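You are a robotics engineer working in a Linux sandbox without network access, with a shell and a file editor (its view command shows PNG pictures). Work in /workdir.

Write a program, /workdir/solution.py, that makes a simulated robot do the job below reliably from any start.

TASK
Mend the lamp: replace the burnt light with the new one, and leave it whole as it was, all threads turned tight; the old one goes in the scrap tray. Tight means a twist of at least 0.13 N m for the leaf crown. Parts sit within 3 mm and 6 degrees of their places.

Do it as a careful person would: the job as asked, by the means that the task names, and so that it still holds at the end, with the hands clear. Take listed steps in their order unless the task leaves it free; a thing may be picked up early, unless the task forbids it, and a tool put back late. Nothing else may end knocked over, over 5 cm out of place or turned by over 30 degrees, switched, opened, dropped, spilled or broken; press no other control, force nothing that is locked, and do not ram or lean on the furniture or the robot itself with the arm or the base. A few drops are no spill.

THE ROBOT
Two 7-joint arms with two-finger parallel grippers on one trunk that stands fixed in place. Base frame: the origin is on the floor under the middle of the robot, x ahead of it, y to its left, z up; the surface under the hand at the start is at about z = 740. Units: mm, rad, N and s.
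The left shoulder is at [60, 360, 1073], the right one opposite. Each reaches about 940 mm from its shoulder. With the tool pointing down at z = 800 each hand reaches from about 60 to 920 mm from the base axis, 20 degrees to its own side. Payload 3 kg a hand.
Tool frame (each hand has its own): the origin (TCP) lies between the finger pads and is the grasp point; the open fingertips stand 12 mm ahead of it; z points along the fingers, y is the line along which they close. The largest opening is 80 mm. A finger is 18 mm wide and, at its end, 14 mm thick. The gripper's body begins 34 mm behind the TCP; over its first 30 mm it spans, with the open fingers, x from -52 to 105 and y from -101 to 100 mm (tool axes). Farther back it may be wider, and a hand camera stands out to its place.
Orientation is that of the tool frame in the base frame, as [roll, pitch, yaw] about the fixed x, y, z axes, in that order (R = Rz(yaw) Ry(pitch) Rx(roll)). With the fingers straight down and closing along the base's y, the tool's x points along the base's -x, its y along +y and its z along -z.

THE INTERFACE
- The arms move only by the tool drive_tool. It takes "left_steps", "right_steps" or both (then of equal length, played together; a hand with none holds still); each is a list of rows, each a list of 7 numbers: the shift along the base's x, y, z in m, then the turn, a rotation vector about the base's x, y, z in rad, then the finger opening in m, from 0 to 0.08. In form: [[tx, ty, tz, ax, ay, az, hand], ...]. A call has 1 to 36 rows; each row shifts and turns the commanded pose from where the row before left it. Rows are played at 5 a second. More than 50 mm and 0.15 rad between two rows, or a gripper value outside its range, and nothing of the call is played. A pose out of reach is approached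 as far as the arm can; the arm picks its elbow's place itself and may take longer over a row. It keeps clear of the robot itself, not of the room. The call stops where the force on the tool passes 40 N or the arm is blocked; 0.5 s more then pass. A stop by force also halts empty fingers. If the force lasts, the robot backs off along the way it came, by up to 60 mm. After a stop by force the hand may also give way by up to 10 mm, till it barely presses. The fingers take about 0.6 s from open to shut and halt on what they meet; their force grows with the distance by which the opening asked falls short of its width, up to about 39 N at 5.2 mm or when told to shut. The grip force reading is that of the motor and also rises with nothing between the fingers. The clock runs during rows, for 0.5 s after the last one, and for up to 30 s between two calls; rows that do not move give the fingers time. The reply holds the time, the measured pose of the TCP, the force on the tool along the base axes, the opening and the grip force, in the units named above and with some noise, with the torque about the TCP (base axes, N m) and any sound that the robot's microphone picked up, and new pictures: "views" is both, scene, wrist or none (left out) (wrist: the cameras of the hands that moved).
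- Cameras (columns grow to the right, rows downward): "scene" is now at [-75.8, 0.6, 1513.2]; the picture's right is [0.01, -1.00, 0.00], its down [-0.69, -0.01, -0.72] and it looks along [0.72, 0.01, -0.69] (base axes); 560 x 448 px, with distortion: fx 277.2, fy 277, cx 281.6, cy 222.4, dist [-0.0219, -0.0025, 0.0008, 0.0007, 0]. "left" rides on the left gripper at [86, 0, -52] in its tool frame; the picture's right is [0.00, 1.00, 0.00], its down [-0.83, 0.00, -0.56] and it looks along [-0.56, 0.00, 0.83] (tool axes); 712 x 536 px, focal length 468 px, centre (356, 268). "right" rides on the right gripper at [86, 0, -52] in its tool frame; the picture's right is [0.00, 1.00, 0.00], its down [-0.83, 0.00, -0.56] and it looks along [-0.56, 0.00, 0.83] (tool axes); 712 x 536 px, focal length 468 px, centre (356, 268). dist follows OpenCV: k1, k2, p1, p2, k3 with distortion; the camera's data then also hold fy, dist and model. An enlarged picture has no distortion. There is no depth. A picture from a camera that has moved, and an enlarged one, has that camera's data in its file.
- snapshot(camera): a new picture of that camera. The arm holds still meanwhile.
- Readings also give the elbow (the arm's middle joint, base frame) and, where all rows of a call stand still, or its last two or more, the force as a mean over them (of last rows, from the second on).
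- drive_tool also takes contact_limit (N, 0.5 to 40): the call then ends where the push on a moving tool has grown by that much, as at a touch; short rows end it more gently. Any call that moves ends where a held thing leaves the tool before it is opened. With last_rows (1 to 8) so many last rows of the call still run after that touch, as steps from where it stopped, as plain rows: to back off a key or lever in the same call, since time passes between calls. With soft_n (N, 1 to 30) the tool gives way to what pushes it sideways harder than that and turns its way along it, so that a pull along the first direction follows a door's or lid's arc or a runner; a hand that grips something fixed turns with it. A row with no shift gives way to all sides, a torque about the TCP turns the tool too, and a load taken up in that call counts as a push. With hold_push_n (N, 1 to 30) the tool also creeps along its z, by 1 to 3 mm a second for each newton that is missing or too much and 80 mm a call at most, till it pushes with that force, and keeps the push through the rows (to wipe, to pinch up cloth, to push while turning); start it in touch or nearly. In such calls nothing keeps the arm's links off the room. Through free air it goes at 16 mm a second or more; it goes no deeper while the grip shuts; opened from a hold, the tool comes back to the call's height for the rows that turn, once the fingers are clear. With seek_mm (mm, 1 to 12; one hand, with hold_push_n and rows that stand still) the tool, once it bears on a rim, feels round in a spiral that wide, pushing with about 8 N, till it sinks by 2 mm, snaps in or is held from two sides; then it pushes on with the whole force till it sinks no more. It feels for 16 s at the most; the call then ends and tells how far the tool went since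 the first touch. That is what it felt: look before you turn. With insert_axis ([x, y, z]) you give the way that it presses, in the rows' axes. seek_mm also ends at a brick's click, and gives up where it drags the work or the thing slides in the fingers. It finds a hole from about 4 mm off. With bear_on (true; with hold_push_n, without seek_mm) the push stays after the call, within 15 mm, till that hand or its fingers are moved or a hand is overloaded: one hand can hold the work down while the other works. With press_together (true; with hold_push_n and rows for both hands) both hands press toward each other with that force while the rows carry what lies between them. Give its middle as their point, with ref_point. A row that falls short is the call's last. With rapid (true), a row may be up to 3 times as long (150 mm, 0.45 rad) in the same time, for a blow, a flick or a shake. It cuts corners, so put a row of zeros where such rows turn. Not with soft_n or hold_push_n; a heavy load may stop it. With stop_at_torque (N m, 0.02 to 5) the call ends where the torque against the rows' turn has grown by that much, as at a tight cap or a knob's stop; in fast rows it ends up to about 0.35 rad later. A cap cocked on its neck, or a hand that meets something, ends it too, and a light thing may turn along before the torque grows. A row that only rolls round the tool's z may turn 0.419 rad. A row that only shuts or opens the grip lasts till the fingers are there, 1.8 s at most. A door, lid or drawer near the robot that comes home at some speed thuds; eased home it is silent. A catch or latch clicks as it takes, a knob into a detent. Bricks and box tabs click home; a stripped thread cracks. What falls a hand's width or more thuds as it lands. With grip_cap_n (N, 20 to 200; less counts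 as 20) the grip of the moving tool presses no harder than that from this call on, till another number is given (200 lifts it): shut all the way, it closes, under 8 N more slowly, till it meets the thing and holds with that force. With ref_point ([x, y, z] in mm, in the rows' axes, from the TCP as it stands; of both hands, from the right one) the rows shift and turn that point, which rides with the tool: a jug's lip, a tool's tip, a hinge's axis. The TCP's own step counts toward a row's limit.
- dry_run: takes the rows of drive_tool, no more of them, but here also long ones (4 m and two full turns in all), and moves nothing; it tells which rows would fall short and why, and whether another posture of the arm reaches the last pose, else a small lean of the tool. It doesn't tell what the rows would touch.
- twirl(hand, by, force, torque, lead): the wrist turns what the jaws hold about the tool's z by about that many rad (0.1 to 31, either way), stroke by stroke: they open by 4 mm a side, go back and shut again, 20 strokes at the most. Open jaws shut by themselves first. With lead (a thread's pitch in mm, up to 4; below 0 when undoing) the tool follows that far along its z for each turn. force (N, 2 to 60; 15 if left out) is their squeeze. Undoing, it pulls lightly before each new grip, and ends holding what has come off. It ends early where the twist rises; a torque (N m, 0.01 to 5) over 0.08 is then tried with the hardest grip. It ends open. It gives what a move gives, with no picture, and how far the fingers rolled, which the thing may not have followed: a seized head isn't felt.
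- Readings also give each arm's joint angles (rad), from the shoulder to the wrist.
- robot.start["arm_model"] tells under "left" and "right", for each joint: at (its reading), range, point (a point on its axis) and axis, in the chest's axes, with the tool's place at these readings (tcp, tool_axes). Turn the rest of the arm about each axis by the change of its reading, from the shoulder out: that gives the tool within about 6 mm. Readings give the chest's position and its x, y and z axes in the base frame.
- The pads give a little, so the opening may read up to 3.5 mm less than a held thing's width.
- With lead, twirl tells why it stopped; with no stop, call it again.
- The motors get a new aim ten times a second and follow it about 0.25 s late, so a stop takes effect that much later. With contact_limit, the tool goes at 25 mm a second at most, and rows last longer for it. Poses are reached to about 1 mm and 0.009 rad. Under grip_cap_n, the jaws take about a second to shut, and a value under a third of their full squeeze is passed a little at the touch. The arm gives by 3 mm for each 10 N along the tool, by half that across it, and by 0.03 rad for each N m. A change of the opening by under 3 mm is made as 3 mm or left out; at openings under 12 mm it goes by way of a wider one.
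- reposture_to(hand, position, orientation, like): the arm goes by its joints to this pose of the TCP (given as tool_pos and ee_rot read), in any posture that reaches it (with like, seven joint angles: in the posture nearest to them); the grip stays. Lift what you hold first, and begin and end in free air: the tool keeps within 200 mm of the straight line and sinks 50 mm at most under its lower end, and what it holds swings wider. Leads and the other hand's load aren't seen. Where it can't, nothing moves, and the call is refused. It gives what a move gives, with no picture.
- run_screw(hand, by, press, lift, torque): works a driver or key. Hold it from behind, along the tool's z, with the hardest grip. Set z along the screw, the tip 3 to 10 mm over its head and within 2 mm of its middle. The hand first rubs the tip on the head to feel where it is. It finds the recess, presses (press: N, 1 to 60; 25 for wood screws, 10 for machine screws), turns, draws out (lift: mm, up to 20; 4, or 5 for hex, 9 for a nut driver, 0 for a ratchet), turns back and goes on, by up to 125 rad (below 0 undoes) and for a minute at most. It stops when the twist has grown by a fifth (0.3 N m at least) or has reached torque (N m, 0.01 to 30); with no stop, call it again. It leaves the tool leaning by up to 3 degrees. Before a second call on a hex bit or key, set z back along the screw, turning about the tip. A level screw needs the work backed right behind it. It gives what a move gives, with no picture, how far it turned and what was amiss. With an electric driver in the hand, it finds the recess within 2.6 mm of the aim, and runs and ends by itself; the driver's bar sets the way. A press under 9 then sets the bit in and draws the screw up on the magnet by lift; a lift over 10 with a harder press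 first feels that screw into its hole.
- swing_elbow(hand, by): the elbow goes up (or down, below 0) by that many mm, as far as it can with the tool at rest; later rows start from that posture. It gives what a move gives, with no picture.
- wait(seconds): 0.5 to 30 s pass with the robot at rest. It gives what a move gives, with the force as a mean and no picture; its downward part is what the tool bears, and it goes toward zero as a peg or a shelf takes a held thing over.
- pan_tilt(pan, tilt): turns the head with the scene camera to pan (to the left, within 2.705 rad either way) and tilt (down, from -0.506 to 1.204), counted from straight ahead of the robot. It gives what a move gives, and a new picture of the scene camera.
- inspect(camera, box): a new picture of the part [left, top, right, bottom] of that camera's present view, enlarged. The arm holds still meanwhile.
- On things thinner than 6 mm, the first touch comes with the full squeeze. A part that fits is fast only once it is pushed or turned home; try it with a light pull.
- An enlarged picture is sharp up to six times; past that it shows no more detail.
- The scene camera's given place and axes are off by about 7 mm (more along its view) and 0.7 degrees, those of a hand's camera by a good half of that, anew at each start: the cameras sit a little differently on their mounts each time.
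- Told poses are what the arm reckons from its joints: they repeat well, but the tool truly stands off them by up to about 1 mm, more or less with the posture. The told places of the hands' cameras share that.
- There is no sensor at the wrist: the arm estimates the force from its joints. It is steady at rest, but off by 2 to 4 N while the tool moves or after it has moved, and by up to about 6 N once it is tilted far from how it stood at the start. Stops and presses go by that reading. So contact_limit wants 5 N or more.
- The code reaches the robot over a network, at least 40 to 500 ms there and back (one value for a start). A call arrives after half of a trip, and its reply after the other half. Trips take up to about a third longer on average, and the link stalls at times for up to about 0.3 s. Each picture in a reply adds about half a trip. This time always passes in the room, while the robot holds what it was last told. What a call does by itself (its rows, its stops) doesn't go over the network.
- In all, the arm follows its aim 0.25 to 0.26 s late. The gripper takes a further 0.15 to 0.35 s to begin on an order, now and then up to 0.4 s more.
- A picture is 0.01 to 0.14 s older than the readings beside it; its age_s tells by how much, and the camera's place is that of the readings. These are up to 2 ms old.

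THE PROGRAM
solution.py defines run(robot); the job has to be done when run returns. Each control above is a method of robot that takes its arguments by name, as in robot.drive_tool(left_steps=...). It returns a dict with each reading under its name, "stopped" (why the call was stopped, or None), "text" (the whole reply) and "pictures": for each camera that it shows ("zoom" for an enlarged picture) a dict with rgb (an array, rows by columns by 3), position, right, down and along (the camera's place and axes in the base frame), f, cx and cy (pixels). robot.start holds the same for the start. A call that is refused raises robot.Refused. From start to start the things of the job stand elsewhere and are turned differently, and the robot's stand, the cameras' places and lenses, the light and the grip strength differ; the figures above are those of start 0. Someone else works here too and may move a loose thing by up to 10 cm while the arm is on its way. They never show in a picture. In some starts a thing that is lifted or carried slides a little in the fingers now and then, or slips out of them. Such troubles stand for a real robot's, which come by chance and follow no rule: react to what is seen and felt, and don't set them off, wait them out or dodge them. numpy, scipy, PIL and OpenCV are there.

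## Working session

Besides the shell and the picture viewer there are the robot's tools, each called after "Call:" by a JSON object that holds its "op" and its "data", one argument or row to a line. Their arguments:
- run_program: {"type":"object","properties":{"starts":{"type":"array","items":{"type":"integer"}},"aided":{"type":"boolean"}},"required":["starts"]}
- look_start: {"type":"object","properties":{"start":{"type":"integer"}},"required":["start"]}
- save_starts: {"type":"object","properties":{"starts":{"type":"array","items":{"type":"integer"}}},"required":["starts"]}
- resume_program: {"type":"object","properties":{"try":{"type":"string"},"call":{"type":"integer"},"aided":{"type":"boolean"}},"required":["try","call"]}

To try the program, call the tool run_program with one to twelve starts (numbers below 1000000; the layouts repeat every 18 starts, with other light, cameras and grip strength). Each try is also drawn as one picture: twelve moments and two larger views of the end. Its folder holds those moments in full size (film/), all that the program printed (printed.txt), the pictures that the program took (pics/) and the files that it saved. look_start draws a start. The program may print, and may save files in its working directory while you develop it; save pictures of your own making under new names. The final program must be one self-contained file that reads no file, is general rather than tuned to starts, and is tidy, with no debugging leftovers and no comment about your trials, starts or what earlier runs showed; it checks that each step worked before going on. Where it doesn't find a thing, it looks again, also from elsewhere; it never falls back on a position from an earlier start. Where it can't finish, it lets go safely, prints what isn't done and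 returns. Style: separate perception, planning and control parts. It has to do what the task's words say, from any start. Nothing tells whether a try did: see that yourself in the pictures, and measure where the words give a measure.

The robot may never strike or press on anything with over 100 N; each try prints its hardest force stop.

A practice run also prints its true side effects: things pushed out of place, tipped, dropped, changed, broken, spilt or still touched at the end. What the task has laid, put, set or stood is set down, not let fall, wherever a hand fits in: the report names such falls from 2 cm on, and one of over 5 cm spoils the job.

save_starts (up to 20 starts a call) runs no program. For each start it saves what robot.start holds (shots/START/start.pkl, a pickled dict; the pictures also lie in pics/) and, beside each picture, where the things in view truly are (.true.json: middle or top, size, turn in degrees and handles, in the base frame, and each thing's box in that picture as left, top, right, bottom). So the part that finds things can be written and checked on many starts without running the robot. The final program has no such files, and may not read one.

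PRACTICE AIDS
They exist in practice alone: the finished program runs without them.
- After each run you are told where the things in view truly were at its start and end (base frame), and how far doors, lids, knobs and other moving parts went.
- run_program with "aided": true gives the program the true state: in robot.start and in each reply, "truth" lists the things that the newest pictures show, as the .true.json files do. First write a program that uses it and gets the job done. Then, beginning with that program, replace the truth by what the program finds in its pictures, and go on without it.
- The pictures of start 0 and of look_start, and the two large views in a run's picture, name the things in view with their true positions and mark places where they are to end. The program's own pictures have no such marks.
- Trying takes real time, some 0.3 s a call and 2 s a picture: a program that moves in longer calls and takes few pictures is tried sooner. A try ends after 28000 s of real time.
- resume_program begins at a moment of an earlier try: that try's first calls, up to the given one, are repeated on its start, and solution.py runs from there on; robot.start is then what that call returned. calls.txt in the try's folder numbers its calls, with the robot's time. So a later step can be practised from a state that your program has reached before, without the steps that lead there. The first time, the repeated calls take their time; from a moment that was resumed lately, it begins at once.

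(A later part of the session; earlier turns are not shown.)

```bash
cd /workdir; cat src/p7_job.py | head -520
```

```text
class Job:
    """The job, in steps that can each be tried again from wherever a setback left off."""

    def __init__(self, robot):
        self.link, self.world = Link(robot), World()
        self.worker, self.helper = (Arm(self.link, side) for side in ("left", "right"))
        self.fast = {BURNT_LIGHT, CROWN}        # the parts that can't just be lifted off
        self.fallen = set()                     # the parts that fell, and haven't been taken up since
        self.reserved = []                      # postures that no part may be parked in the way of
        self.pulls = itertools.count()          # each pull on the burnt light is tried from another side

    def steps(self):
        return [("look the table over", self.survey),
                *((f"take off the {part.name}", partial(self.take_off, part)) for part in STACK[::-1]),
                ("put the burnt light in the scrap tray", self.scrap),
                ("fit the new light", self.fit_light),
                *((f"put on the {part.name}", partial(self.put_on, part)) for part in STACK[:-1]),
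                ("screw the leaf crown tight", self.screw_on),
                ("see that the burnt light is still in the tray", self.scrap)]

    def insist(self, step, tries=10):
        """Try a step till it works; every third time afresh, with empty hands."""
        for tried in range(1, tries + 1):
            try:
                if tried % 3 == 0:
                    self.withdraw()
                if tried > 1:
                    self.recover()
                for part in list(self.world.missing):
                    self.locate(part)
                return step()
            except Setback as setback:
                print(f"setback: {setback}")
                if tried == tries:
                    raise

    def recover(self):
        """Note what was lost, let go of what is fast, and take the empty hands up out of harm's way."""
        for arm in (self.helper, self.worker):
            if arm.lost is not None:
                self.world.lose(*arm.lost)
                self.fallen.add(arm.lost[0])
                arm.lost = None
            if any(map(arm.holds, self.fast)):
                self.release(arm)
            if arm.load is None and arm.tool.place[2] < CLEAR_Z - 5:
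                arm.set_opening(max(arm.opening, min(arm.gap + 30, 80)))
                with suppress(Setback):
                    arm.feel(CLEAR_Z, 5, 2 * TOUCH)

    def withdraw(self):
        """Set down what is still held, and take both hands away."""
        for arm in sorted((self.worker, self.helper), key=lambda arm: arm.tool.place[2]):
            for action in [self.park, self.let_go] + [self.go_home] * 3:
                with suppress(Setback):
                    self.recover()
                with suppress(Setback):
                    action(arm)

    # ---------------------------------------------------------------- getting about and looking

    def other(self, arm):
        return self.helper if arm is self.worker else self.worker

    def nearest_arms(self, place):
        return sorted((self.worker, self.helper), key=lambda arm: arm.reach.distance(place))

    def way_to(self, arm, goal, *onward):
        """A free path to a posture, and straight on through more, that the arm can follow; None if there is none."""
        other = self.other(arm)
        cloud = np.concatenate([self.world.cloud(), other.tool.outward(hand_skin(other.gap))])
        paths = itertools.islice(routes(arm.reach, arm.posture, goal, arm.gap, cloud, arm.load), 20)
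        return next(filter(arm.can_follow, (path + (path_through([goal, *onward], 15) if onward else []) for path in paths)), None)

    def travel(self, arm, goal):
        """Go to a posture by a free way, untwisting the arm if its joints hinder it."""
        def go():
            path = self.way_to(arm, goal)
            if path is None:
                raise NoWay(f"the {arm.side} hand finds no free way")
            arm.follow(path)

        with suppress(NoWay):
            go()
            if not arm.twisted:
                return
        self.untwist(arm)
        go()

    def untwist(self, arm):
        goals = [arm.reach.neutral(arm.posture, arm.reach.turned(arm.posture), lean) for lean in (LOOKING_DOWN, 0)]
        path = next(filter(None, (self.way_to(arm, goal) for goal in goals)), None)
        if path is None:
            arm.feel(max(FREE_Z, arm.posture[2]), 5, 2 * TOUCH)
        else:
            arm.follow(path)
        with suppress(NoWay):
            arm.untwist()

    def go_home(self, arm):
        if np.linalg.norm(arm.posture - arm.reach.home) > 10:
            self.travel(arm, arm.reach.home)

    def engage(self, arm):
        """Give an arm the table to itself, and have its camera calibrated."""
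        self.go_home(self.other(arm))
        if arm.mount is None:
            self.calibrate(arm, arm.reach.shoulder + 680 * heading(arm.reach.radial(self.world.foot.place)))

    def calibrate(self, arm, place):
        """Calibrate a hand's camera over the mat around a place; the views that this took."""
        pictures = [arm.first_picture]
        for posture in calibration_postures(arm.reach, place):
            self.travel(arm, posture)
            pictures.append(arm.picture())
        arm.balance = white_balance(pictures)
        arm.mount = first([calibrate_mount(pictures, arm.tool, arm.balance)], f"the {arm.side} camera couldn't be calibrated")
        return [View(picture, arm.mount, arm.balance) for picture in pictures]

    def look(self, arm):
        view = View(arm.picture(), arm.mount, arm.balance)
        view.known = self.world.parts | ({} if arm.load is None else {arm.load[0]: arm.held_pose})
        return view

    def look_in_hand(self, arm, resting=False):
        """See how the held part sits in the fingers now; the view that showed it."""
        part, view = arm.load[0], self.look(arm)
        pose = pose_in_hand(part, arm.held_pose, arm.tool, view, resting)
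        if pose is not None:
            arm.load, view.known[part] = (part, arm.tool.inverse() @ pose), pose
        return view

    def views_of(self, place, height, slants=((0, 0),)):
        """Views of a place from above, by the arm that can take the most of them; none if neither gets there."""
        arms, cloud = (self.worker, self.helper), self.world.cloud()
        plans = {arm: [posture for slant in slants
                       for posture in itertools.islice(lookouts(arm.reach, place, height, slant, cloud), 1)]
                 for arm in [arm for arm in arms if arm.load is not None] or arms}
        for arm in sorted(plans, key=lambda arm: -len(plans[arm])):
            views = []
            for posture in plans[arm]:
                self.engage(arm)
                with suppress(NoWay):
                    self.travel(arm, posture)
                    views.append(self.look(arm))
            if views:
                return views
        return []

    def look_at_lamp(self, part):
        """Note just where the rod stands; the pose of the part if it sits on it, else None."""
        view = first(self.views_of(self.world.rod.at(50), 180, [(0, 0.3 * self.worker.reach.sign)]), "no hand gets over the lamp")
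        self.world.foot = first([sight_foot(self.world.foot, view)], "the lamp's foot isn't in its place")
        return find_on_rod(part, self.world.rod, view)

    def seek(self, part, place):
        """The pose of a part if a wide look around a place shows it and two close ones bear that out, else None."""
        world = self.world
        find = partial(find_part, part, others=[*world.parts.items(), *world.cleats(), (ROD, world.rod)],
                       grounds=[(FOOT, world.foot), (TRAY, world.tray)])
        views = self.views_of(place, 320)
        pose = find(views, world.floor(place, 260), least=0.37) if views else None
        if pose is None:
            return None
        place = standing(pose.at(part.height / 2), TABLE_Z).place
        views = self.views_of(place, 190, [(0.5, -0.35), (0, 0.35)])
        least = 0.45 if world.room_at(place) > 30 else 0.58     # what borders the mat may pass for a part
        return find(views, world.floor(place, 45), least=least) if views else None

    def locate(self, part):
        """Find a missing part, on the mat or on the rod, beginning where it was lost."""
        world, near = self.world, self.world.missing[part]
        looks = [partial(self.seek, place=place) for place in search_places(world, near)]
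        if near[2] > FOOT_TOP:
            looks.insert(0 if FOOT.covers(world.foot.inward(near), 20) else len(looks), self.look_at_lamp)
        world.put(part, first((look(part) for look in looks), f"the {part.name} isn't to be seen"))

    def locate_tray(self):
        """Note where the tray is now; the views that showed it."""
        for place in search_places(self.world, self.world.tray.place):
            views = self.views_of(place, 280)
            for tray in filter(None, map(find_tray, views)):
                self.world.move_tray(tray)
                return views
        raise Setback("the scrap tray isn't to be seen")

    def scene_views(self):
        """Views from the head: ahead, and then to the sides and farther off."""
        for pan, tilt in ((0.0, 0.8), (0.5, 0.8), (-0.5, 0.8), (0.0, 0.5)):
            picture = self.link.call("pan_tilt", pan=pan, tilt=tilt)["pictures"]["scene"]
            yield View(picture, balance=white_balance([picture]))

    # ---------------------------------------------------------------- taking and leaving parts

    def close_in(self, arm, part, grip):
        """Bring the open hand around a part, seeing on the way that it is still there."""
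        self.engage(arm)
        arm.set_opening(opening_for(part))
        self.travel(arm, hovering(grip, self.world))
        before = self.world.parts[part]
        now = self.confirm(part, [self.look(arm)])
        shift = (now.place - before.place) * [1, 1, 0] * (not self.world.seated(part))
        if np.linalg.norm(shift) > 4 or now.axis @ before.axis < 0:
            raise Setback(f"the {part.name} has moved")
        grip = moved(grip, shift)
        arm.move(hovering(grip, self.world))
        if arm.feel(grip[2], 5):
            self.world.lose(part)
            raise Setback(f"the hand met something on its way to the {part.name}")
        arm.centre(grip)

    def confirm(self, part, views):
        """See that a part is about where it was thought to be; its pose."""
        pose = find_again(part, self.world.parts[part], views)
        if pose is None:
            self.world.lose(part)
            raise Setback(f"the {part.name} isn't where it was")
        self.world.put(part, pose)
        return pose

    def grasp(self, arm, part):
        in_hand = arm.tool.inverse() @ self.world.parts[part]
        arm.set_opening(0)
        if not 0.7 < arm.gap / (2 * part.radius) < 1.1:
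            self.world.lose(part)
            raise Setback(f"the fingers didn't shut on the {part.name}")
        del self.world.parts[part]
        self.fallen.discard(part)
        arm.load = part, between_pads(in_hand)

    def best_grip(self, part, arms):
        """The arm and the posture to take a part by, preferring the earlier arms; None twice if there is no way."""
        cloud, pose = self.world.cloud(), self.world.parts[part]
        options = [(cost + 8 * rank, rank, arm, grip) for rank, arm in enumerate(arms)
                   for cost, grip in itertools.islice(grips(arm.reach, part, pose, cloud, arm.misses), 1)]
        return min(options)[2:] if options else (None, None)

    def can_take(self, part):
        return self.best_grip(part, (self.worker, self.helper))[0] is not None

    def needs_retaking(self, part):
        """Whether a part fell to where it is, and can be taken up and set down properly."""
        return part in self.fallen and self.can_take(part)

    def pick(self, part, arms):
        """Have the part in the hand of the first of these arms that can take it, not yet lifted; that arm."""
        for arm in (self.worker, self.helper):
            if arm.holds(part):
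                return arm
            self.park(arm, self.worker)
        for other in self.world.above(part):
            self.take_off(other)
        if part in self.fast:
            self.unscrew() if part is CROWN else self.pull_light()
            return self.worker
        arm, grip = self.best_grip(part, arms)
        if arm is None:
            for other in filter(self.can_take, self.world.beside(part)):
                self.take_off(other)
            self.world.lose(part)
            raise Setback(f"no hand gets at the {part.name}")
        arm.misses.append(grip)
        self.close_in(arm, part, grip)
        self.grasp(arm, part)
        arm.misses.clear()
        self.look_in_hand(arm, resting=True)
        return arm

    def unscrew(self):
        """Turn the crown stroke by stroke, till it comes up."""
        arm, world = self.worker, self.world
        self.close_in(arm, CROWN, on_crown(arm.reach, world.rod, world.parts[CROWN], 0))
        for _ in range(12):
            self.grasp(arm, CROWN)
            arm.screw(world.rod, STROKE)
            if arm.tug():
                self.fast.remove(CROWN)
                return
            self.release(arm)
            arm.screw(world.rod, -STROKE)
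        raise Setback("the leaf crown doesn't come off")

    def pull_light(self):
        """Pull the burnt light out of its seat while the other hand holds the foot down."""
        worker, helper = self.worker, self.helper
        pairs = itertools.cycle(pull_postures(worker.reach, helper.reach, self.world))
        pull, _ = first(itertools.islice(pairs, next(self.pulls), None), "the hands don't both get at the lamp")
        self.close_in(worker, BURNT_LIGHT, pull)
        self.grasp(worker, BURNT_LIGHT)
        try:
            presses = press_postures(helper.reach, pull, self.world)
            ways = (self.way_to(helper, backed_off(press), moved(press, 8 * UP)) for _, press in presses)
            helper.follow(first(ways, "the helping hand doesn't get at the foot"))
            if not helper.feel(helper.posture[2] - 16):
                raise Setback("the helping hand didn't meet the foot")
            with suppress(Setback):     # the jolt of the light coming free may stop an arm
                helper.bear_down(HOLD_DOWN)
                worker.strain(1.5, HARDEST_PUSH, until="pop")
            if not (worker.tug() or self.link.last_heard("pop")):
                raise Setback("the burnt light didn't come out")
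            self.fast.remove(BURNT_LIGHT)
        finally:
            if BURNT_LIGHT in self.fast and worker.load is not None:
                worker.move(pull, 3)
                self.release(worker)
            if helper.tool.place[2] < FOOT_TOP + 35:
                with suppress(Setback):
                    helper.rise_off()
                helper.move(backed_off(helper.posture))
            self.go_home(helper)

    def lift(self, arm):
        """Raise the held part clear of what it stands on or in."""
        self.engage(arm)
        part, world, pose = arm.load[0], self.world, arm.held_pose
        if not world.on_rod(pose):
            lowest = pose.outward(part.skin)[:, 2].min()
            arm.move(moved(arm.posture, max(TABLE_Z + 45 - lowest, 0) * UP), 8)
        elif pose.place[2] < ROD_TOP + 8:
            self.unthread(arm)

    def unthread(self, arm):
        """Draw the held part off the rod. If something comes along, put both back, and try once more, better centred."""
        part, world = arm.load[0], self.world
        for _ in range(2):
            pose = arm.held_pose
            low, high = (threading(*arm.load, arm.posture[3], world.rod, z)
                         for z in (pose.place[2] + max(part.radius * np.sin(pose.tilt), 1), ROD_TOP + 13))
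            arm.move(low, 3)
            stuck = arm.feel(high[2], 5, 1.5 * TOUCH)
            view = self.look_in_hand(arm)
            foot = None if stuck else sight_foot(world.foot, view)
            dragged = part is SHADE and world.seated(DIFFUSER) and not light_is_covered(world.rod, view)
            if foot is not None and not dragged:
                return
            arm.feel(low[2] - 1, 4)
            if foot is None:
                break
            world.foot = foot
        self.release(arm)
        arm.feel(CLEAR_Z, 5, 2 * TOUCH)
        for each in (DIFFUSER, SHADE) if dragged else (part,):
            world.put(each, self.look_at_lamp(each) or standing(world.rod.place, resting_height(each)))
        self.fast |= {part} & {BURNT_LIGHT, CROWN}
        raise Setback(f"the {part.name} took something along")

    def carry(self, arm, spots):
        """Bring the held part over one of the spots; the view from there."""
        self.lift(arm)
        self.travel(arm, moved(self.placement(arm, spots), 40 * UP))
        return self.look_in_hand(arm)

    def placement(self, arm, spots):
        return first(placements(arm.reach, *arm.load, spots, self.world.cloud()),
                     f"there is no room to set the {arm.load[0].name} down")

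    def set_down(self, arm, spots):
        """Lower the held part till it bears on a spot, let go and see that it stays."""
        part, posture = arm.load[0], self.placement(arm, spots)
        self.travel(arm, moved(posture, 14 * UP))
        if not arm.feel(posture[2] - 13) or arm.tool.place[2] > posture[2] + 10:
            self.world.shun(arm.held_pose.place)
            raise Setback(f"the {part.name} didn't come to rest where it should")
        self.release(arm)
        arm.move(hovering(arm.posture, self.world), 8)
        self.confirm(part, [self.look(arm)])

    def release(self, arm):
        part = arm.load[0]
        arm.ease()
        self.world.settle(part, arm.held_pose)
        arm.load = None
        arm.set_opening(opening_for(part))

    def let_go(self, arm):
        """Set what an arm holds on whatever is under it."""
        if arm.load is not None:
            arm.feel(TABLE_Z + hand_depth(arm.posture[4]), 4)
            self.release(arm)

    def park(self, arm, *takers):
        """Set what an arm holds on the mat, in reach of the arms that are to take it."""
        if arm.load is not None:
            reaches = [taker.reach for taker in (arm, *takers)]
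            spots = parking_spots(self.world, arm.load[0], reaches, arm.tool.place, self.reserved)
            self.carry(arm, spots)
            self.set_down(arm, spots)

    def fetch(self, part):
        """Have the worker hold a part so that it can go down the rod, gripping anew as needed; the azimuth for that."""
        for _ in range(4):
            arm = self.pick(part, (self.worker, self.helper))
            if arm is self.worker:
                for azimuth in threading_azimuths(arm.reach, *arm.load, self.world):
                    return azimuth
            self.park(arm, self.worker)
        raise Setback(f"the {part.name} can't be held the right way up")

    def hover_over_rod(self, azimuth):
        """Feel down to just over the rod's tip with the held part, which touches it if it has slid; the view from there."""
        arm = self.worker
        low, high = (threading(*arm.load, azimuth, self.world.rod, ROD_TOP + gap) for gap in (14, 24 + SLIDE))
        self.travel(arm, high if arm.reach.allows(high) else low)
        if arm.feel(low[2], 5):
            pose = arm.held_pose
            arm.load = arm.load[0], arm.tool.inverse() @ pose.shifted((ROD_TOP - pose.place[2]) * UP)
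            arm.move(moved(arm.posture, 10 * UP))
        return self.look_in_hand(arm)

    def thread(self, part):
        """Bring a part down the rod till it rests on what is under it, and keep hold of it."""
        arm, world, azimuth, foot = self.worker, self.world, self.fetch(part), None
        if world.on_rod(arm.held_pose) and arm.held_pose.tilt < 0.1:
            azimuth = arm.posture[3]
        else:
            self.lift(arm)
            foot = sight_foot(world.foot, self.hover_over_rod(azimuth))
            if foot is None:
                self.look_at_lamp(part)
                self.hover_over_rod(azimuth)
        height = min(arm.held_pose.place[2] + 3, ROD_TOP + 6)
        for nudge in nudges((foot or world.foot).place - world.foot.place):
            first(threading_azimuths(arm.reach, *arm.load, world), f"the {part.name} has slid too far in the fingers")
            posture = moved(threading(*arm.load, azimuth, world.rod, height), nudge)
            arm.move(posture, 3)
            arm.feel(posture[2] - height + resting_height(part) - 6, 3)
            if arm.held_pose.place[2] > resting_height(part) + 2.5:
                self.look_in_hand(arm)
            if arm.held_pose.place[2] <= resting_height(part) + 2.5:
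                return
            height = arm.held_pose.place[2] + 3
            arm.move(at_height(arm.posture, arm.tool.place[2] + 3), 3)
        self.park(arm)
        self.look_at_lamp(part)
        raise Setback(f"the {part.name} doesn't go down the rod")

    def check_seat(self, part):
        """Take the open hand off a part on the rod, and see that it sits where it belongs."""
        self.worker.feel(CLEAR_Z, 5, 2 * TOUCH)
        self.world.lose(part)
        self.world.put(part, first([self.look_at_lamp(part)], f"the {part.name} isn't on the rod"))
        if not self.world.seated(part):
            raise Setback(f"the {part.name} sits too high")

    # ---------------------------------------------------------------- the steps

    def survey(self):
        world = self.world
        for arm in (self.helper, self.worker):
            self.go_home(arm)
        scenes, views = itertools.tee(self.scene_views())
        spot = first(map(spot_lamp, views), "the lamp isn't to be seen")
        views = self.calibrate(self.nearest_arms(spot)[0], spot)
        foot = first([find_foot(spot, views[-2:])], "the lamp's foot isn't to be seen")
        self.worker, self.helper = self.nearest_arms(foot.place)
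        views = [next(scenes), *(view.above_fingers() for view in views)]
        world.tray = first(map(find_tray, itertools.chain(views[::-1], scenes)), "the scrap tray isn't to be seen")
        world.foot = foot
        world.map_table(np.any([bare_mat(view, world.grid) for view in views], 0))
        world.parts = {BURNT_LIGHT: world.rod}
        pair = first(pull_postures(self.worker.reach, self.helper.reach, world), "the hands don't both get at the lamp")
        self.reserved = list(zip((self.worker.reach, self.helper.reach), pair))
        world.parts |= {part: standing(foot.place, part.seat) for part in STACK}
        world.missing[NEW_LIGHT] = foot.place + 60 * unit(world.tray.place - foot.place)

    def take_off(self, part):
        """Stand a part on the mat, gripping anew if it lies there and could roll away."""
        for _ in range(3):
            self.park(self.pick(part, (self.worker, self.helper)), self.worker)
            if np.sin(self.world.parts[part].tilt) < 0.5:
                return

    def scrap(self):
        """Have the burnt light lie in the tray, and see that it does."""
        world, arms = self.world, (self.worker, self.helper)
        if not world.in_tray(BURNT_LIGHT) or self.needs_retaking(BURNT_LIGHT):
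            arm = self.pick(BURNT_LIGHT, arms)
            self.lift(arm)
            if next(placements(arm.reach, *arm.load, tray_spots(world.tray), world.cloud()), None) is None:
                self.park(arm, *arms)
                arm = self.pick(BURNT_LIGHT, self.nearest_arms(world.tray.place))
            if fit_block(TRAY, [world.tray], 8, [self.carry(arm, tray_spots(world.tray))]) is None:
                self.locate_tray()
                self.carry(arm, tray_spots(world.tray))
            self.set_down(arm, tray_spots(world.tray))
        self.confirm(BURNT_LIGHT, self.locate_tray())
        if not world.in_tray(BURNT_LIGHT):
            raise Setback("the burnt light isn't in the tray")

    def fit_light(self):
        if not self.link.last_heard("snap"):
            self.thread(NEW_LIGHT)
            self.worker.strain(-1.5, HARDEST_PUSH, until="snap")
        if self.worker.holds(NEW_LIGHT):
            self.release(self.worker)
        self.check_seat(NEW_LIGHT)
        if not self.link.last_heard("snap"):
            raise Setback("the new light didn't snap in")

    def put_on(self, part):
        if not self.world.seated(part) or self.needs_retaking(part):
            self.thread(part)
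            self.release(self.worker)
            self.check_seat(part)

    def screw_on(self):
        """Start the crown on its thread with the grip that brought it, then turn it on till it is tight twice in a row."""
        arm, world = self.worker, self.world
        if CROWN in self.fast or world.seated(CROWN):
            self.close_in(arm, CROWN, on_crown(arm.reach, world.rod, world.parts[CROWN], STROKE))
        else:
            self.thread(CROWN)
        self.fast.add(CROWN)
        if arm.holds(CROWN):
            arm.screw(world.rod, -STROKE)
            self.release(arm)
        stops = []
        while stops[-2:] != [True, True]:
```

View /workdir/pics/m337.png

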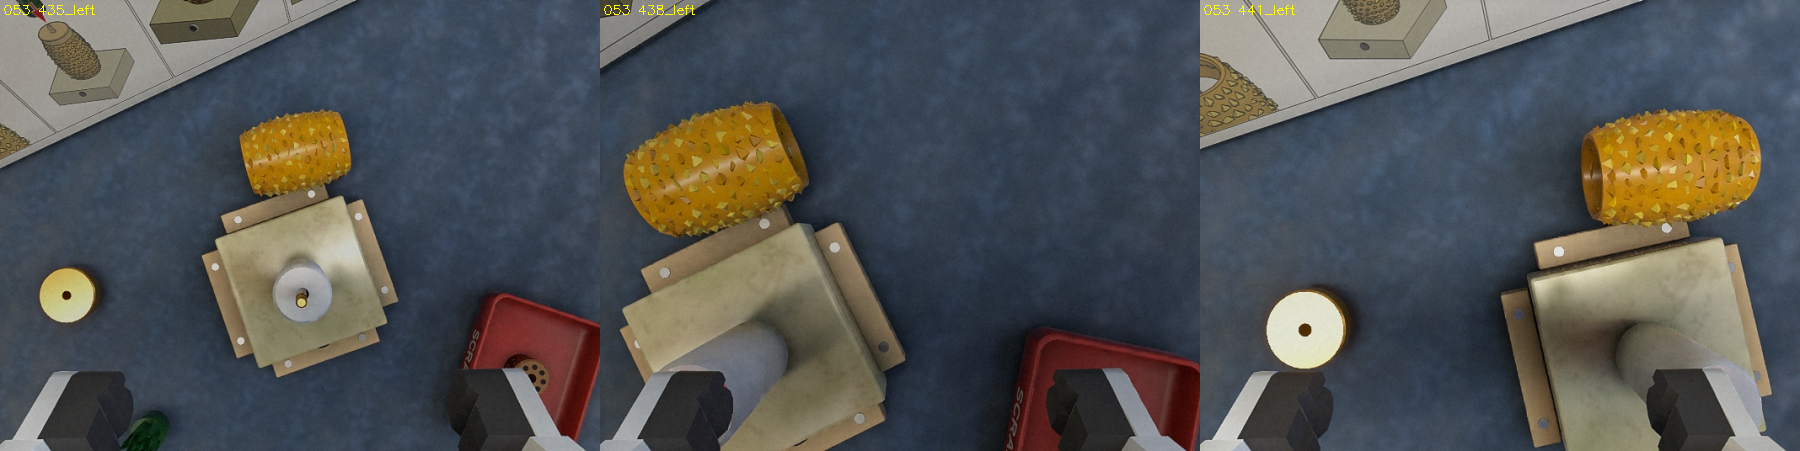

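```bash
cd /workdir; cat src/p0_head.py src/p1_things.py src/p6_arm.py; cat dev/wrap.py
```

```text
"""Mend the pineapple lamp: take it apart, swap the ring light, rebuild it and tighten the crown.

The file has four parts: what is known of the things, perception (pictures to poses), planning
(poses to hand postures and paths) and control (the robot calls and the job itself).
Lengths are in mm, angles in rad, forces in N, all in the base frame unless said otherwise.
"""
import copy
import itertools
from contextlib import suppress
from dataclasses import dataclass, field
from functools import cached_property, lru_cache, partial

import cv2
import numpy as np
from scipy.optimize import least_squares
from scipy.spatial.transform import Rotation

UP = np.array([0.0, 0.0, 1.0])
TABLE_Z = 740.0
FOOT_TOP = 768.0
ROD_TOP = 859.0


def unit(vectors):
    return vectors / np.maximum(np.linalg.norm(vectors, axis=-1, keepdims=True), 1e-9)


def turn_by(vector):
    return Rotation.from_rotvec(vector).as_matrix()


def heading(angle):
    return np.stack([np.cos(angle), np.sin(angle), np.zeros_like(angle)], -1)


def wrapped(angle):
    return (angle + np.pi) % (2 * np.pi) - np.pi


def swing(start, end):
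    """The least turn that takes one direction to another, as a rotation vector."""
    cross = np.cross(start, end)
    return unit(cross) * np.arctan2(np.linalg.norm(cross), start @ end)


@dataclass(frozen=True, eq=False)
class Pose:
    """A frame in the room. A thing's frame lies in the middle of its underside, with z toward its top."""
    place: np.ndarray
    turn: np.ndarray = field(default_factory=lambda: np.eye(3))

    @property
    def axis(self):
        return self.turn[:, 2]

    @property
    def tilt(self):
        return np.arccos(np.clip(self.axis[2], -1, 1))

    def at(self, height):
        return self.place + height * self.axis

    def outward(self, points):
        return points @ self.turn.T + self.place

    def inward(self, points):
        return (points - self.place) @ self.turn

    def __matmul__(self, inner):
        return Pose(self.outward(inner.place), self.turn @ inner.turn)

    def inverse(self):
        return Pose(self.inward(np.zeros(3)), self.turn.T)

    def shifted(self, shift):
        return Pose(self.place + shift, self.turn)

    def turned(self, vector, pivot):
        turn = turn_by(vector)
        return Pose(pivot + turn @ (self.place - pivot), turn @ self.turn)


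def standing(xy, z, yaw=0.0):
    return Pose(np.array([xy[0], xy[1], z], float), turn_by(yaw * UP))


# ======================================================================================
# The things
# ======================================================================================

@dataclass(frozen=True, eq=False)
class Round:
    """A turned shape. Its corners are (height, radius) pairs."""
    name: str
    outline: tuple      # corners of the outer wall, from the bottom up
    bore: tuple         # corners of the inner wall
    rims: tuple         # the circles that show as edges in a picture
    smooth: tuple       # the (low, high) stretch of the outer wall whose sides show as clean edges
    tint: tuple = ()    # its colours, as ranges of red / green, blue / green and green
    seat: float = FOOT_TOP      # the height of its underside in the whole lamp

    @property
    def height(self):
        return self.outline[-1][0]

    @property
    def radius(self):
        return max(radius for _, radius in self.outline)

    def radius_at(self, height):
        return np.interp(height, *zip(*self.outline))

    @cached_property
    def skin(self):
        """Points all over its outer wall."""
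        heights = np.linspace(0, self.height, int(self.height / 9) + 2)
        ring = heading(np.linspace(0, 2 * np.pi, int(self.radius) + 2, endpoint=False))
        return (self.radius_at(heights)[:, None, None] * ring + heights[:, None, None] * UP).reshape(-1, 3)

    def hides(self, points, eye, slack=0.2):
        """Which points its material hides from an eye (all in its own frame)."""
        toward, span = unit(eye - points), np.hypot(self.height / 2, self.radius)
        nearest = ((self.height / 2 * UP - points) * toward).sum(-1)
        sight = points + np.maximum(nearest + np.arange(-span, span, 0.8)[:, None], 0.4)[..., None] * toward
        radius, height = np.hypot(sight[..., 0], sight[..., 1]), sight[..., 2]
        return ((height > slack) & (height < self.height - slack) & (radius < self.radius_at(height) - slack)
                & (radius > np.interp(height, *zip(*self.bore)) + slack)).any(0)

    def edges(self, eye):
        """Points on the edges that an eye sees, and the edges' directions (all in its own frame)."""
        points, directions = [], []
        for height, radius in self.rims:
            angles = np.linspace(0, 2 * np.pi, int(18 + 2.5 * radius), endpoint=False)
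            points.append(radius * heading(angles) + height * UP)
            directions.append(heading(angles + np.pi / 2))
        for side in (-1, 1):
            heights = np.arange(self.smooth[0] + 1.0, self.smooth[1], 1.6)
            radii = self.radius_at(heights)
            slopes = self.radius_at(heights + 0.5) - self.radius_at(heights - 0.5)
            cosines = (radii + slopes * (eye[2] - heights)) / max(np.hypot(*eye[:2]), 1e-6)
            outward = heading(np.arctan2(eye[1], eye[0]) + side * np.arccos(np.clip(cosines, -1, 1)))
            grazed = np.abs(cosines) < 0.9
            points.append((radii[:, None] * outward + heights[:, None] * UP)[grazed])
            directions.append((slopes[:, None] * outward + UP)[grazed])
        points, directions = np.concatenate(points), np.concatenate(directions)
        apparent = np.linalg.norm(np.cross(unit(directions), unit(eye - points)), axis=1)
        seen = np.diff(np.floor(np.cumsum(apparent)), prepend=0) > 0      # evenly spaced as the eye sees them
        seen[seen] = ~self.hides(points[seen], eye)
        return points[seen], directions[seen]


@dataclass(frozen=True, eq=False)
class Block:
    """A box, known in pictures by the outline of its top."""
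    name: str
    half: tuple
    height: float
    corner: float
    tint: tuple

    @cached_property
    def skin(self):
        """Its corners."""
        return np.array(list(itertools.product((-1, 1), (-1, 1), (0, 1)))) * (*self.half, self.height)

    def covers(self, points, margin=0.0):
        """Which points (in its own frame) lie over or under it."""
        return (np.abs(points[..., :2]) <= np.add(self.half, margin)).all(-1)

    def edges(self, eye=None):
        points, directions = [], []
        for along, side in itertools.product((0, 1), (-1, 1)):
            direction, outward = np.eye(3)[along], side * np.eye(3)[1 - along]
            steps = np.linspace(-1, 1, 24)[:, None] * (self.half[along] - self.corner)
            points.append(steps * direction + self.half[1 - along] * outward + self.height * UP)
            directions.append(np.tile(direction, (24, 1)))
        return np.concatenate(points), np.concatenate(directions)


MAT_TINT = ((0.66, 0.97), (1.1, 1.5), (20, 220))
WHITE = ((0.83, 1.08), (0.89, 1.12), (85, 400))
LIGHT = dict(outline=((0, 14), (14, 14), (15, 13)), bore=((0, 3.6), (15, 3.6)),
             rims=((14, 14), (15, 13), (15, 3.6), (0, 14), (0, 3.7)), smooth=(0, 14))
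NEW_LIGHT = Round("new light", **LIGHT, tint=WHITE)
BURNT_LIGHT = Round("burnt light", **LIGHT, tint=((1.12, 1.65), (0.35, 0.88), (25, 170)))
DIFFUSER = Round("frosted diffuser", outline=((0, 17.3), (58.5, 17.3), (61, 15.5)),
                 bore=((0, 15), (58, 15), (58.1, 3.7), (61, 3.7)),
                 rims=((58.5, 17.3), (61, 15.5), (61, 3.7), (0, 17.3), (0, 15)), smooth=(0, 58),
                 tint=WHITE)
SHADE = Round("citrine shade",
              outline=((0, 21.7), (8, 25.8), (16, 27.3), (32, 28.6), (40, 28.6), (56, 27.1), (64, 25.4), (72, 21.7)),
              bore=((0, 19.4), (72, 19.4)), rims=((72, 21.7), (72, 19.4), (0, 21.7), (0, 19.4)), smooth=(0, 0),
              tint=((0.98, 2.0), (0.0, 0.66), (18, 400)))
COLLAR = Round("brass collar", outline=((0, 16), (2, 17.5), (4.9, 17.5), (5, 21.3), (13, 21.3), (14, 20.6)),
               bore=((0, 4.8), (1.5, 3.6), (14, 3.6)), rims=((14, 20.6), (14, 3.6), (5, 21.3), (4.9, 17.5), (0, 16), (0, 4.8)),
               smooth=(5, 13), tint=((0.85, 1.7), (0.15, 1.06), (20, 400)), seat=835.0)
CROWN = Round("leaf crown", outline=((0, 12.9), (13.6, 12.9), (14, 10.5), (32, 11.5), (45, 2)),
              bore=((0, 3), (12, 3), (12.1, -1), (45, -1)), rims=((0, 12.9), (13.6, 12.9), (0, 3.5)), smooth=(0, 13),
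              tint=((0.0, 0.68), (0.0, 0.92), (14, 200)), seat=849.0)
ROD = Round("rod", outline=((0, 3), (90, 3), (91, 2.1)), bore=((0, -1), (91, -1)), rims=((91, 2.1),), smooth=(0, 0))
FOOT = Block("lamp foot", half=(50, 50), height=26.0, corner=5, tint=((0.85, 1.12), (0.6, 1.06), (90, 400)))
TRAY = Block("scrap tray", half=(55, 45), height=22.0, corner=12, tint=((1.6, 6.0), (0.75, 1.35), (10, 160)))
CLEAT = Block("cleat", half=(7, 43), height=14.0, corner=0, tint=())
CLEAT_PLACES = [standing(58 * heading(way), 0, way) for way in np.arange(4) * np.pi / 2]      # in the foot's frame
STACK = (DIFFUSER, SHADE, COLLAR, CROWN)        # what goes on the rod after the light, in that order
TRAY_FLOOR = 744.0
LED_RING = 8.8
THREAD_PITCH = 1.0
THREAD_LENGTH = 4.0

# The shade's wall unrolled, from the top row down, with "#" where its studs are yellow and not orange.
STUDS = (".................#..##.........#..##.............##........##.............##.###",
         "##.###.....#..##.....###..#.###.###........##..#...##.#..........###...###......",
         ".......................##..##.....##..##.....###....##..#......##.....##......##",
         "...##.........###.#..............##.#..##..###........##.###.##.....###.###.....",
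         ".....##........................##.###.....#..##..#.............##..........#....",
         "...##..##..#......##..##.#...##..#..##..#..........#..##..#...#...#..#...#..##..",
         "..#.........##......#..##.........##..##..#...#..#..##..#...#..........#...#....",
         "....#......#...#.....##.....###.....##.............#..##.........#...#..........",
         "###..##..##.....###............##..#..##....####.##..#.............##..#..##..##",
         "##.###.##.##...#..###...............##.###.....##..#......##.##..##......#......",
         "........##...#.............######.....##.....##.###.....##.....###.......####...")


# ======================================================================================
# Control
# ======================================================================================

TOUCH = 6.0             # the growth in force that counts as a touch
HOLD_DOWN = 24.0        # how hard the foot is held down against the pull on the light
HARDEST_PUSH = 31.0     # the most that a push fit is pushed or pulled
TIGHT_TORQUE = 0.35     # N m; well over what is needed, as the arm feels a twist only roughly


class Setback(Exception):
    """A step didn't work out, but may if it is tried again."""


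class NoWay(Setback):
    """A hand can't get to where it is wanted."""


def first(options, complaint):
    for option in options:
        if option is not None:
            return option
    raise Setback(complaint)


class Link:
    """The robot's calls, with the newest readings and all that was heard."""

    def __init__(self, robot):
        self.robot, self.readings, self.heard = robot, dict(robot.start), ""

    def call(self, control, **arguments):
        try:
            reply = getattr(self.robot, control)(**arguments)
        except self.robot.Refused as refusal:
            raise NoWay(f"{control} was refused: {refusal}") from refusal
        self.readings.update(reply)
        self.heard += "".join(line for line in reply["text"].splitlines() if line.startswith("heard"))
        return reply

    def last_heard(self, sound):
        """Whether, of the pop and the snap of a light in its seat, this one was heard last."""
        return self.heard.rfind(sound) == max(self.heard.rfind("pop"), self.heard.rfind("snap"), 0)


class Arm:
    """One arm with its hand and camera: what it was last told, and what it holds."""

    def __init__(self, link, side):
        self.link, self.side, self.reach = link, side, Reach(side)
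        self.aim, self.opening = self.tool, 80.0
        self.load = None            # the part that it holds, with its pose in the tool's frame
        self.lost = None            # the part that has slipped out of it, and where
        self.misses = []            # the grips that it has tried since the last one that held
        self.first_picture = link.readings["pictures"][side]
        self.mount = self.balance = None

    def reading(self, name):
        return np.array(self.link.readings[f"{self.side}_{name}"], float)

    @property
    def tool(self):
        return Pose(self.reading("tool_pos"), Rotation.from_euler("xyz", self.reading("ee_rot")).as_matrix())

    @property
    def gap(self):
        return round(float(self.reading("finger_gap")))

    @property
    def lift_force(self):
        return self.reading("wrist_force")[2]

    @property
    def posture(self):
        turn, (forearm_roll, bend, hand_roll) = self.aim.turn, self.reading("joint angles")[4:]
        about = self.reach.radial(self.aim.place) + self.reach.sign * (np.pi + hand_roll + forearm_roll * np.cos(bend))
        return posture_at(self.aim.place, about + wrapped(np.arctan2(turn[0, 1], -turn[1, 1]) - about),
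                          np.arctan2(turn[2, 0], -turn[2, 2]))

    @property
    def twisted(self):
        """Whether the shoulder or the wrist has flipped over, so that a joint will soon be at its end."""
        joints = self.reading("joint angles")
        return abs(joints[2]) > 1.8 or abs(joints[4]) > (1.6 if self.load is None else 2.3) and joints[5] < -0.25

    @property
    def held_pose(self):
        return self.tool @ self.load[1]

    def holds(self, part):
        return self.load is not None and self.load[0] is part

    def rows(self, poses):
        """The robot's rows for some poses; in whole tenths of a millimetre, so that no rounding adds up."""
        return {f"{self.side}_steps": [[*((end.place.round(1) - start.place.round(1)) / 1000).tolist(),
                                        *Rotation.from_matrix(end.turn @ start.turn.T).as_rotvec().tolist(),
                                        float(self.opening) / 1000] for start, end in itertools.pairwise([self.aim, *poses])]}

    def can_follow(self, path):
        poses = [tool_pose(posture) for posture in path[::-(len(path) // 36 + 1)][::-1]]
        return "fall short" not in self.link.call("dry_run", **self.rows(poses))["text"]

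    def drive(self, poses, **limits):
        """Play one row for each pose; whether it got through without a touch."""
        for start in range(0, len(poses), 36):
            batch = poses[start:start + 36]
            reply = self.link.call("drive_tool", **self.rows(batch), **limits)
            touched = "as much as was asked" in (reply["stopped"] or "")
            halted = not touched and (reply["stopped"] or "out of reach" in reply["text"])
            self.aim = self.tool if halted else nearest_on_path([self.aim, *batch], self.tool.place) if touched else batch[-1]
            if self.load is not None and (self.gap < 8 or "left the tool" in reply["text"]):
                self.lost, self.load = (self.load[0], self.tool.place), None
                raise Setback(f"the {self.lost[0].name} slipped out of the hand")
            if halted:
                raise Setback(reply["stopped"]) if reply["stopped"] else NoWay(f"the {self.side} arm fell short")
            if touched:
                return False
        return True

    def follow(self, path):
        """Go along a path through free air, and make sure to have arrived."""
        poses = [tool_pose(posture) for posture in path]
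        self.drive(poses + poses[-1:])
        if np.linalg.norm(self.tool.place - self.aim.place) > 2:
            self.aim = self.tool
            self.move(path[-1])
        if np.linalg.norm(self.tool.place - self.aim.place) > 5:
            self.aim = self.tool
            raise Setback(f"the {self.side} hand didn't get where it was sent")

    def move(self, posture, step=15.0, **limits):
        return self.drive([tool_pose(on_way) for on_way in path_through([self.posture, posture], step)], **limits)

    def untwist(self):
        """From free air, go by the joints to the arm's plainest posture."""
        turned = np.clip(self.reach.turned(self.posture), 0.5, 4.2)
        posture = self.reach.neutral(self.posture, turned, 0)
        like = [-self.reach.sign * self.reach.radial(posture), 0, 0, 2.2, 0, 0.95, turned - np.pi]
        reply = self.link.call("reposture_to", hand=self.side, position=posture[:3].tolist(), like=np.array(like).tolist(),
                               orientation=Rotation.from_matrix(tool_pose(posture).turn).as_euler("xyz").tolist())
        self.aim = self.tool if reply["stopped"] else tool_pose(posture)
        self.follow([self.posture])

    def feel(self, z, step=2.0, limit=TOUCH):
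        """Go straight up or down to a height; whether something stopped the hand on the way."""
        while True:
            before = self.tool.place[2]
            if self.move(at_height(self.posture, z), step, contact_limit=limit):
                return abs(self.tool.place[2] - z) > 2.5
            if abs(self.tool.place[2] - before) < 1:
                return True

    def ease(self):
        """Stop pushing up or down."""
        self.move(at_height(self.posture, self.tool.place[2]), 3)

    def strain(self, step, force, until):
        """Push up or down by steps, till the force has grown by that much or the sound is heard; whether it was."""
        start, height = self.lift_force, self.tool.place[2]
        for _ in range(25):
            if self.link.last_heard(until) or abs(self.lift_force - start) > force or abs(self.tool.place[2] - height) > 4:
                break
            self.drive([self.aim.shifted(step * UP)] * 3)
        return self.link.last_heard(until)

    def bear_down(self, force):
        """Press on what the hand touches, and keep pressing."""
        self.drive([self.aim] * 15, hold_push_n=force, bear_on=True, insert_axis=[0, 0, -1])

    def rise_off(self):
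        """Come up till the hand is clear of what it pressed on."""
        clear = self.tool.place[2] + 6
        for _ in range(10):
            if self.tool.place[2] < clear:
                self.drive([self.aim.shifted(6 * UP)] * 2)
        self.aim = Pose(self.tool.place, self.aim.turn)

    def centre(self, posture):
        """Bring the hand over a place more closely than one move does."""
        for _ in range(3):
            miss = (posture[:3] - self.tool.place) * [1, 1, 0]
            if np.linalg.norm(miss) > 0.6:
                self.drive([self.aim.shifted(0.6 * miss)] * 2)

    def set_opening(self, opening):
        if opening != self.opening:
            self.opening = opening
            self.drive([self.aim])

    def screw(self, rod, angle, **limits):
        """Turn about the rod: shut, along the thread; open, on the level."""
        path = screw_path(self.posture, rod, angle, THREAD_PITCH * (self.opening == 0))
        return self.drive([tool_pose(posture) for posture in path], **limits)

    def tug(self):
        """Whether what the hand holds comes up under a light pull."""
        before = at_height(self.posture, self.tool.place[2])
        self.drive([tool_pose(moved(before, 4 * UP))] * 3)
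        if self.tool.place[2] > before[2] + 2.2:
            return True
        self.move(before)
        return False

    def tighten(self):
        """Turn the crown on by one short stroke, ending open; whether the twist rose to the tight one."""
        start = self.posture
        reply = self.link.call("twirl", hand=self.side, by=3.2, force=30, lead=THREAD_PITCH, torque=TIGHT_TORQUE)
        self.aim, self.opening = self.tool, min(self.gap, 80)
        self.move(posture_at((*start[:2], self.aim.place[2]), self.posture[3], 0))
        return "rose to the torque" in reply["text"]

    def picture(self):
        return self.link.call("snapshot", camera=self.side)["pictures"][self.side]


# ---- development logging (not part of the final file) ----
import pickle as _pickle, time as _time, inspect as _inspect, traceback as _tb, builtins as _bi
_LOG=[]; _F=open('log.txt','w'); _TR={}; _JOB=[]
def _w(*a): _bi.print(*a,file=_F,flush=True)
_SAID=[]
def print(*a):
    _w('PRINT',*a); _SAID.append(a)
    if _SAID.count(a)<3: _bi.print(f"{_JOB[0].link.readings['clock']:.0f}",*[str(x).replace('setback: the ','')[:50] for x in a],end='; ')
_SKIP=('tool_pos','ee_rot','wrist_force','moment','finger_gap','grip_force','joint angles','elbow','chest','head pan','clock','joints allow','mean force')
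def _stack():
    out=[]; f=_inspect.currentframe()
    while f:
        n=f.f_code.co_name
        if n[0] not in '_<' and n not in('run','insist','drive','first','call','inner','picture') and f.f_globals is globals(): out.append(n)
        f=f.f_back
    return out[::-1]
_N=[0]; _call=Link.call
def _logged(self,control,**kw):
    r=_call(self,control,**kw); _N[0]+=1; st=_stack()
    for t in r.get('truth') or []:
        if 'centre' in t: _TR[t['name']]=t
    side=kw.get('hand') or kw.get('camera') or ('left' if 'left_steps' in kw else 'right' if 'right_steps' in kw else 'scene')
    if control=='dry_run':
        if 'fall short' in r['text']: _w('   DRY',side,r['text'][:260].replace('\n',' '))
    elif control in('snapshot','pan_tilt'):
        pic=dict(r['pictures'][side]); pic['rgb']=cv2.imencode('.png',pic['rgb'])[1]
        a=[a for a in (_JOB[0].worker,_JOB[0].helper) if a.side==side or side=='scene'][0]; P=lambda p:None if p is None else (p.place,p.turn); W=_JOB[0].world
        _LOG.append(dict(tag=' '.join(st),side=side,pic=pic,p=a.tool.place,R=a.tool.turn,gap=a.gap,truth=r.get('truth'),mount=a.mount,balance=a.balance,
            load=a.load and (a.load[0].name,P(a.load[1])),parts={k.name:P(v) for k,v in W.parts.items()},foot=P(W.foot),tray=P(W.tray),call=_N[0]))
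        _w(f'#{_N[0]} PIC {len(_LOG)-1}','>'.join(st))
    else:
        a=[a for a in (_JOB[0].worker,_JOB[0].helper) if a.side==side][0]; S=side; R=a.tool.turn
        extra=[l[:100+100*('reach' in l)] for l in r['text'].split('\n') if not any(k in l.split(':')[0] for k in _SKIP)]
        rows=np.array(kw.get(S+'_steps',[[0]*7])); miss=a.tool.place-a.aim.place-rows[:,:3].sum(0)*1000
        _w(f"#{_N[0]} {r['clock']:.0f} {S[0]} {'>'.join([s for s in st if s not in('move','follow')][-2:])}",np.round(a.tool.place,1).tolist(),round(np.arctan2(R[0,1],-R[1,1]),2),round(np.arctan2(R[2,0],-R[2,2]),3),
           'e',np.round(miss,1).tolist(),'F',r[S+'_wrist_force'],'Mz',r[S+'_moment'][2],'g',r[S+'_finger_gap'],' | '.join(extra).replace('the force on the tool changed by as much as was asked','TOUCH')[:300],'Q',r[S+'_joint angles'],r[S+'_elbow'])
    return r
Link.call=_logged
def _fmt(shape,p):
    if not p: return 'None'
    s=f"{np.round(p.place,1).tolist()} tilt {np.degrees(p.tilt):.1f}"; t=_TR.get({'lamp foot':'marble lamp foot'}.get(shape.name,shape.name))
    if t: s+=f"  ERR {np.round(p.at(shape.height/2)-t['centre'],1).tolist()[:2]} z {t['foot_top_z'][0]} tilt {t['tilt']}"
    return s
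def _spy(name,shape=None):
    f=globals()[name]
    def inner(*a,**k):
        t0=_time.process_time(); _AG.clear(); r=f(*a,**k); s=shape or a[0]
        _w('     SEE',name,s.name,_fmt(s,r),'ag',_AG[-1:],f'{_time.process_time()-t0:.1f}s'); return r
    globals()[name]=inner
_AG=[]; _lr=looks_right
def looks_right(part,fit,views): _AG.append(round(float(fit.agreement),2)); return _lr(part,fit,views)
for _n in('find_again','find_on_rod','pose_in_hand','find_part'): _spy(_n)
_spy('sight_foot',FOOT); _spy('find_foot',FOOT); _spy('find_tray',TRAY)
_routes=routes; _NR=[0]
def routes(reach,start,goal,gap,cloud,load):
    yield from _routes(reach,start,goal,gap,cloud,load)
    _NR[0]+=1; _pickle.dump((reach.sign,start,goal,gap,cloud,load and (load[0].name,load[1].place,load[1].turn)),open(f'noway{_NR[0]}.pkl','wb'))
_init=Job.__init__
def _i(self,robot): _JOB[:]=[self]; _init(self,robot)
Job.__init__=_i
_run=run
def run(robot):
    try: _run(robot)
    except Exception: _w(_tb.format_exc()); _bi.print(_tb.format_exc()[-100:])
    finally: _pickle.dump(_LOG,open('log.pkl','wb'))
```

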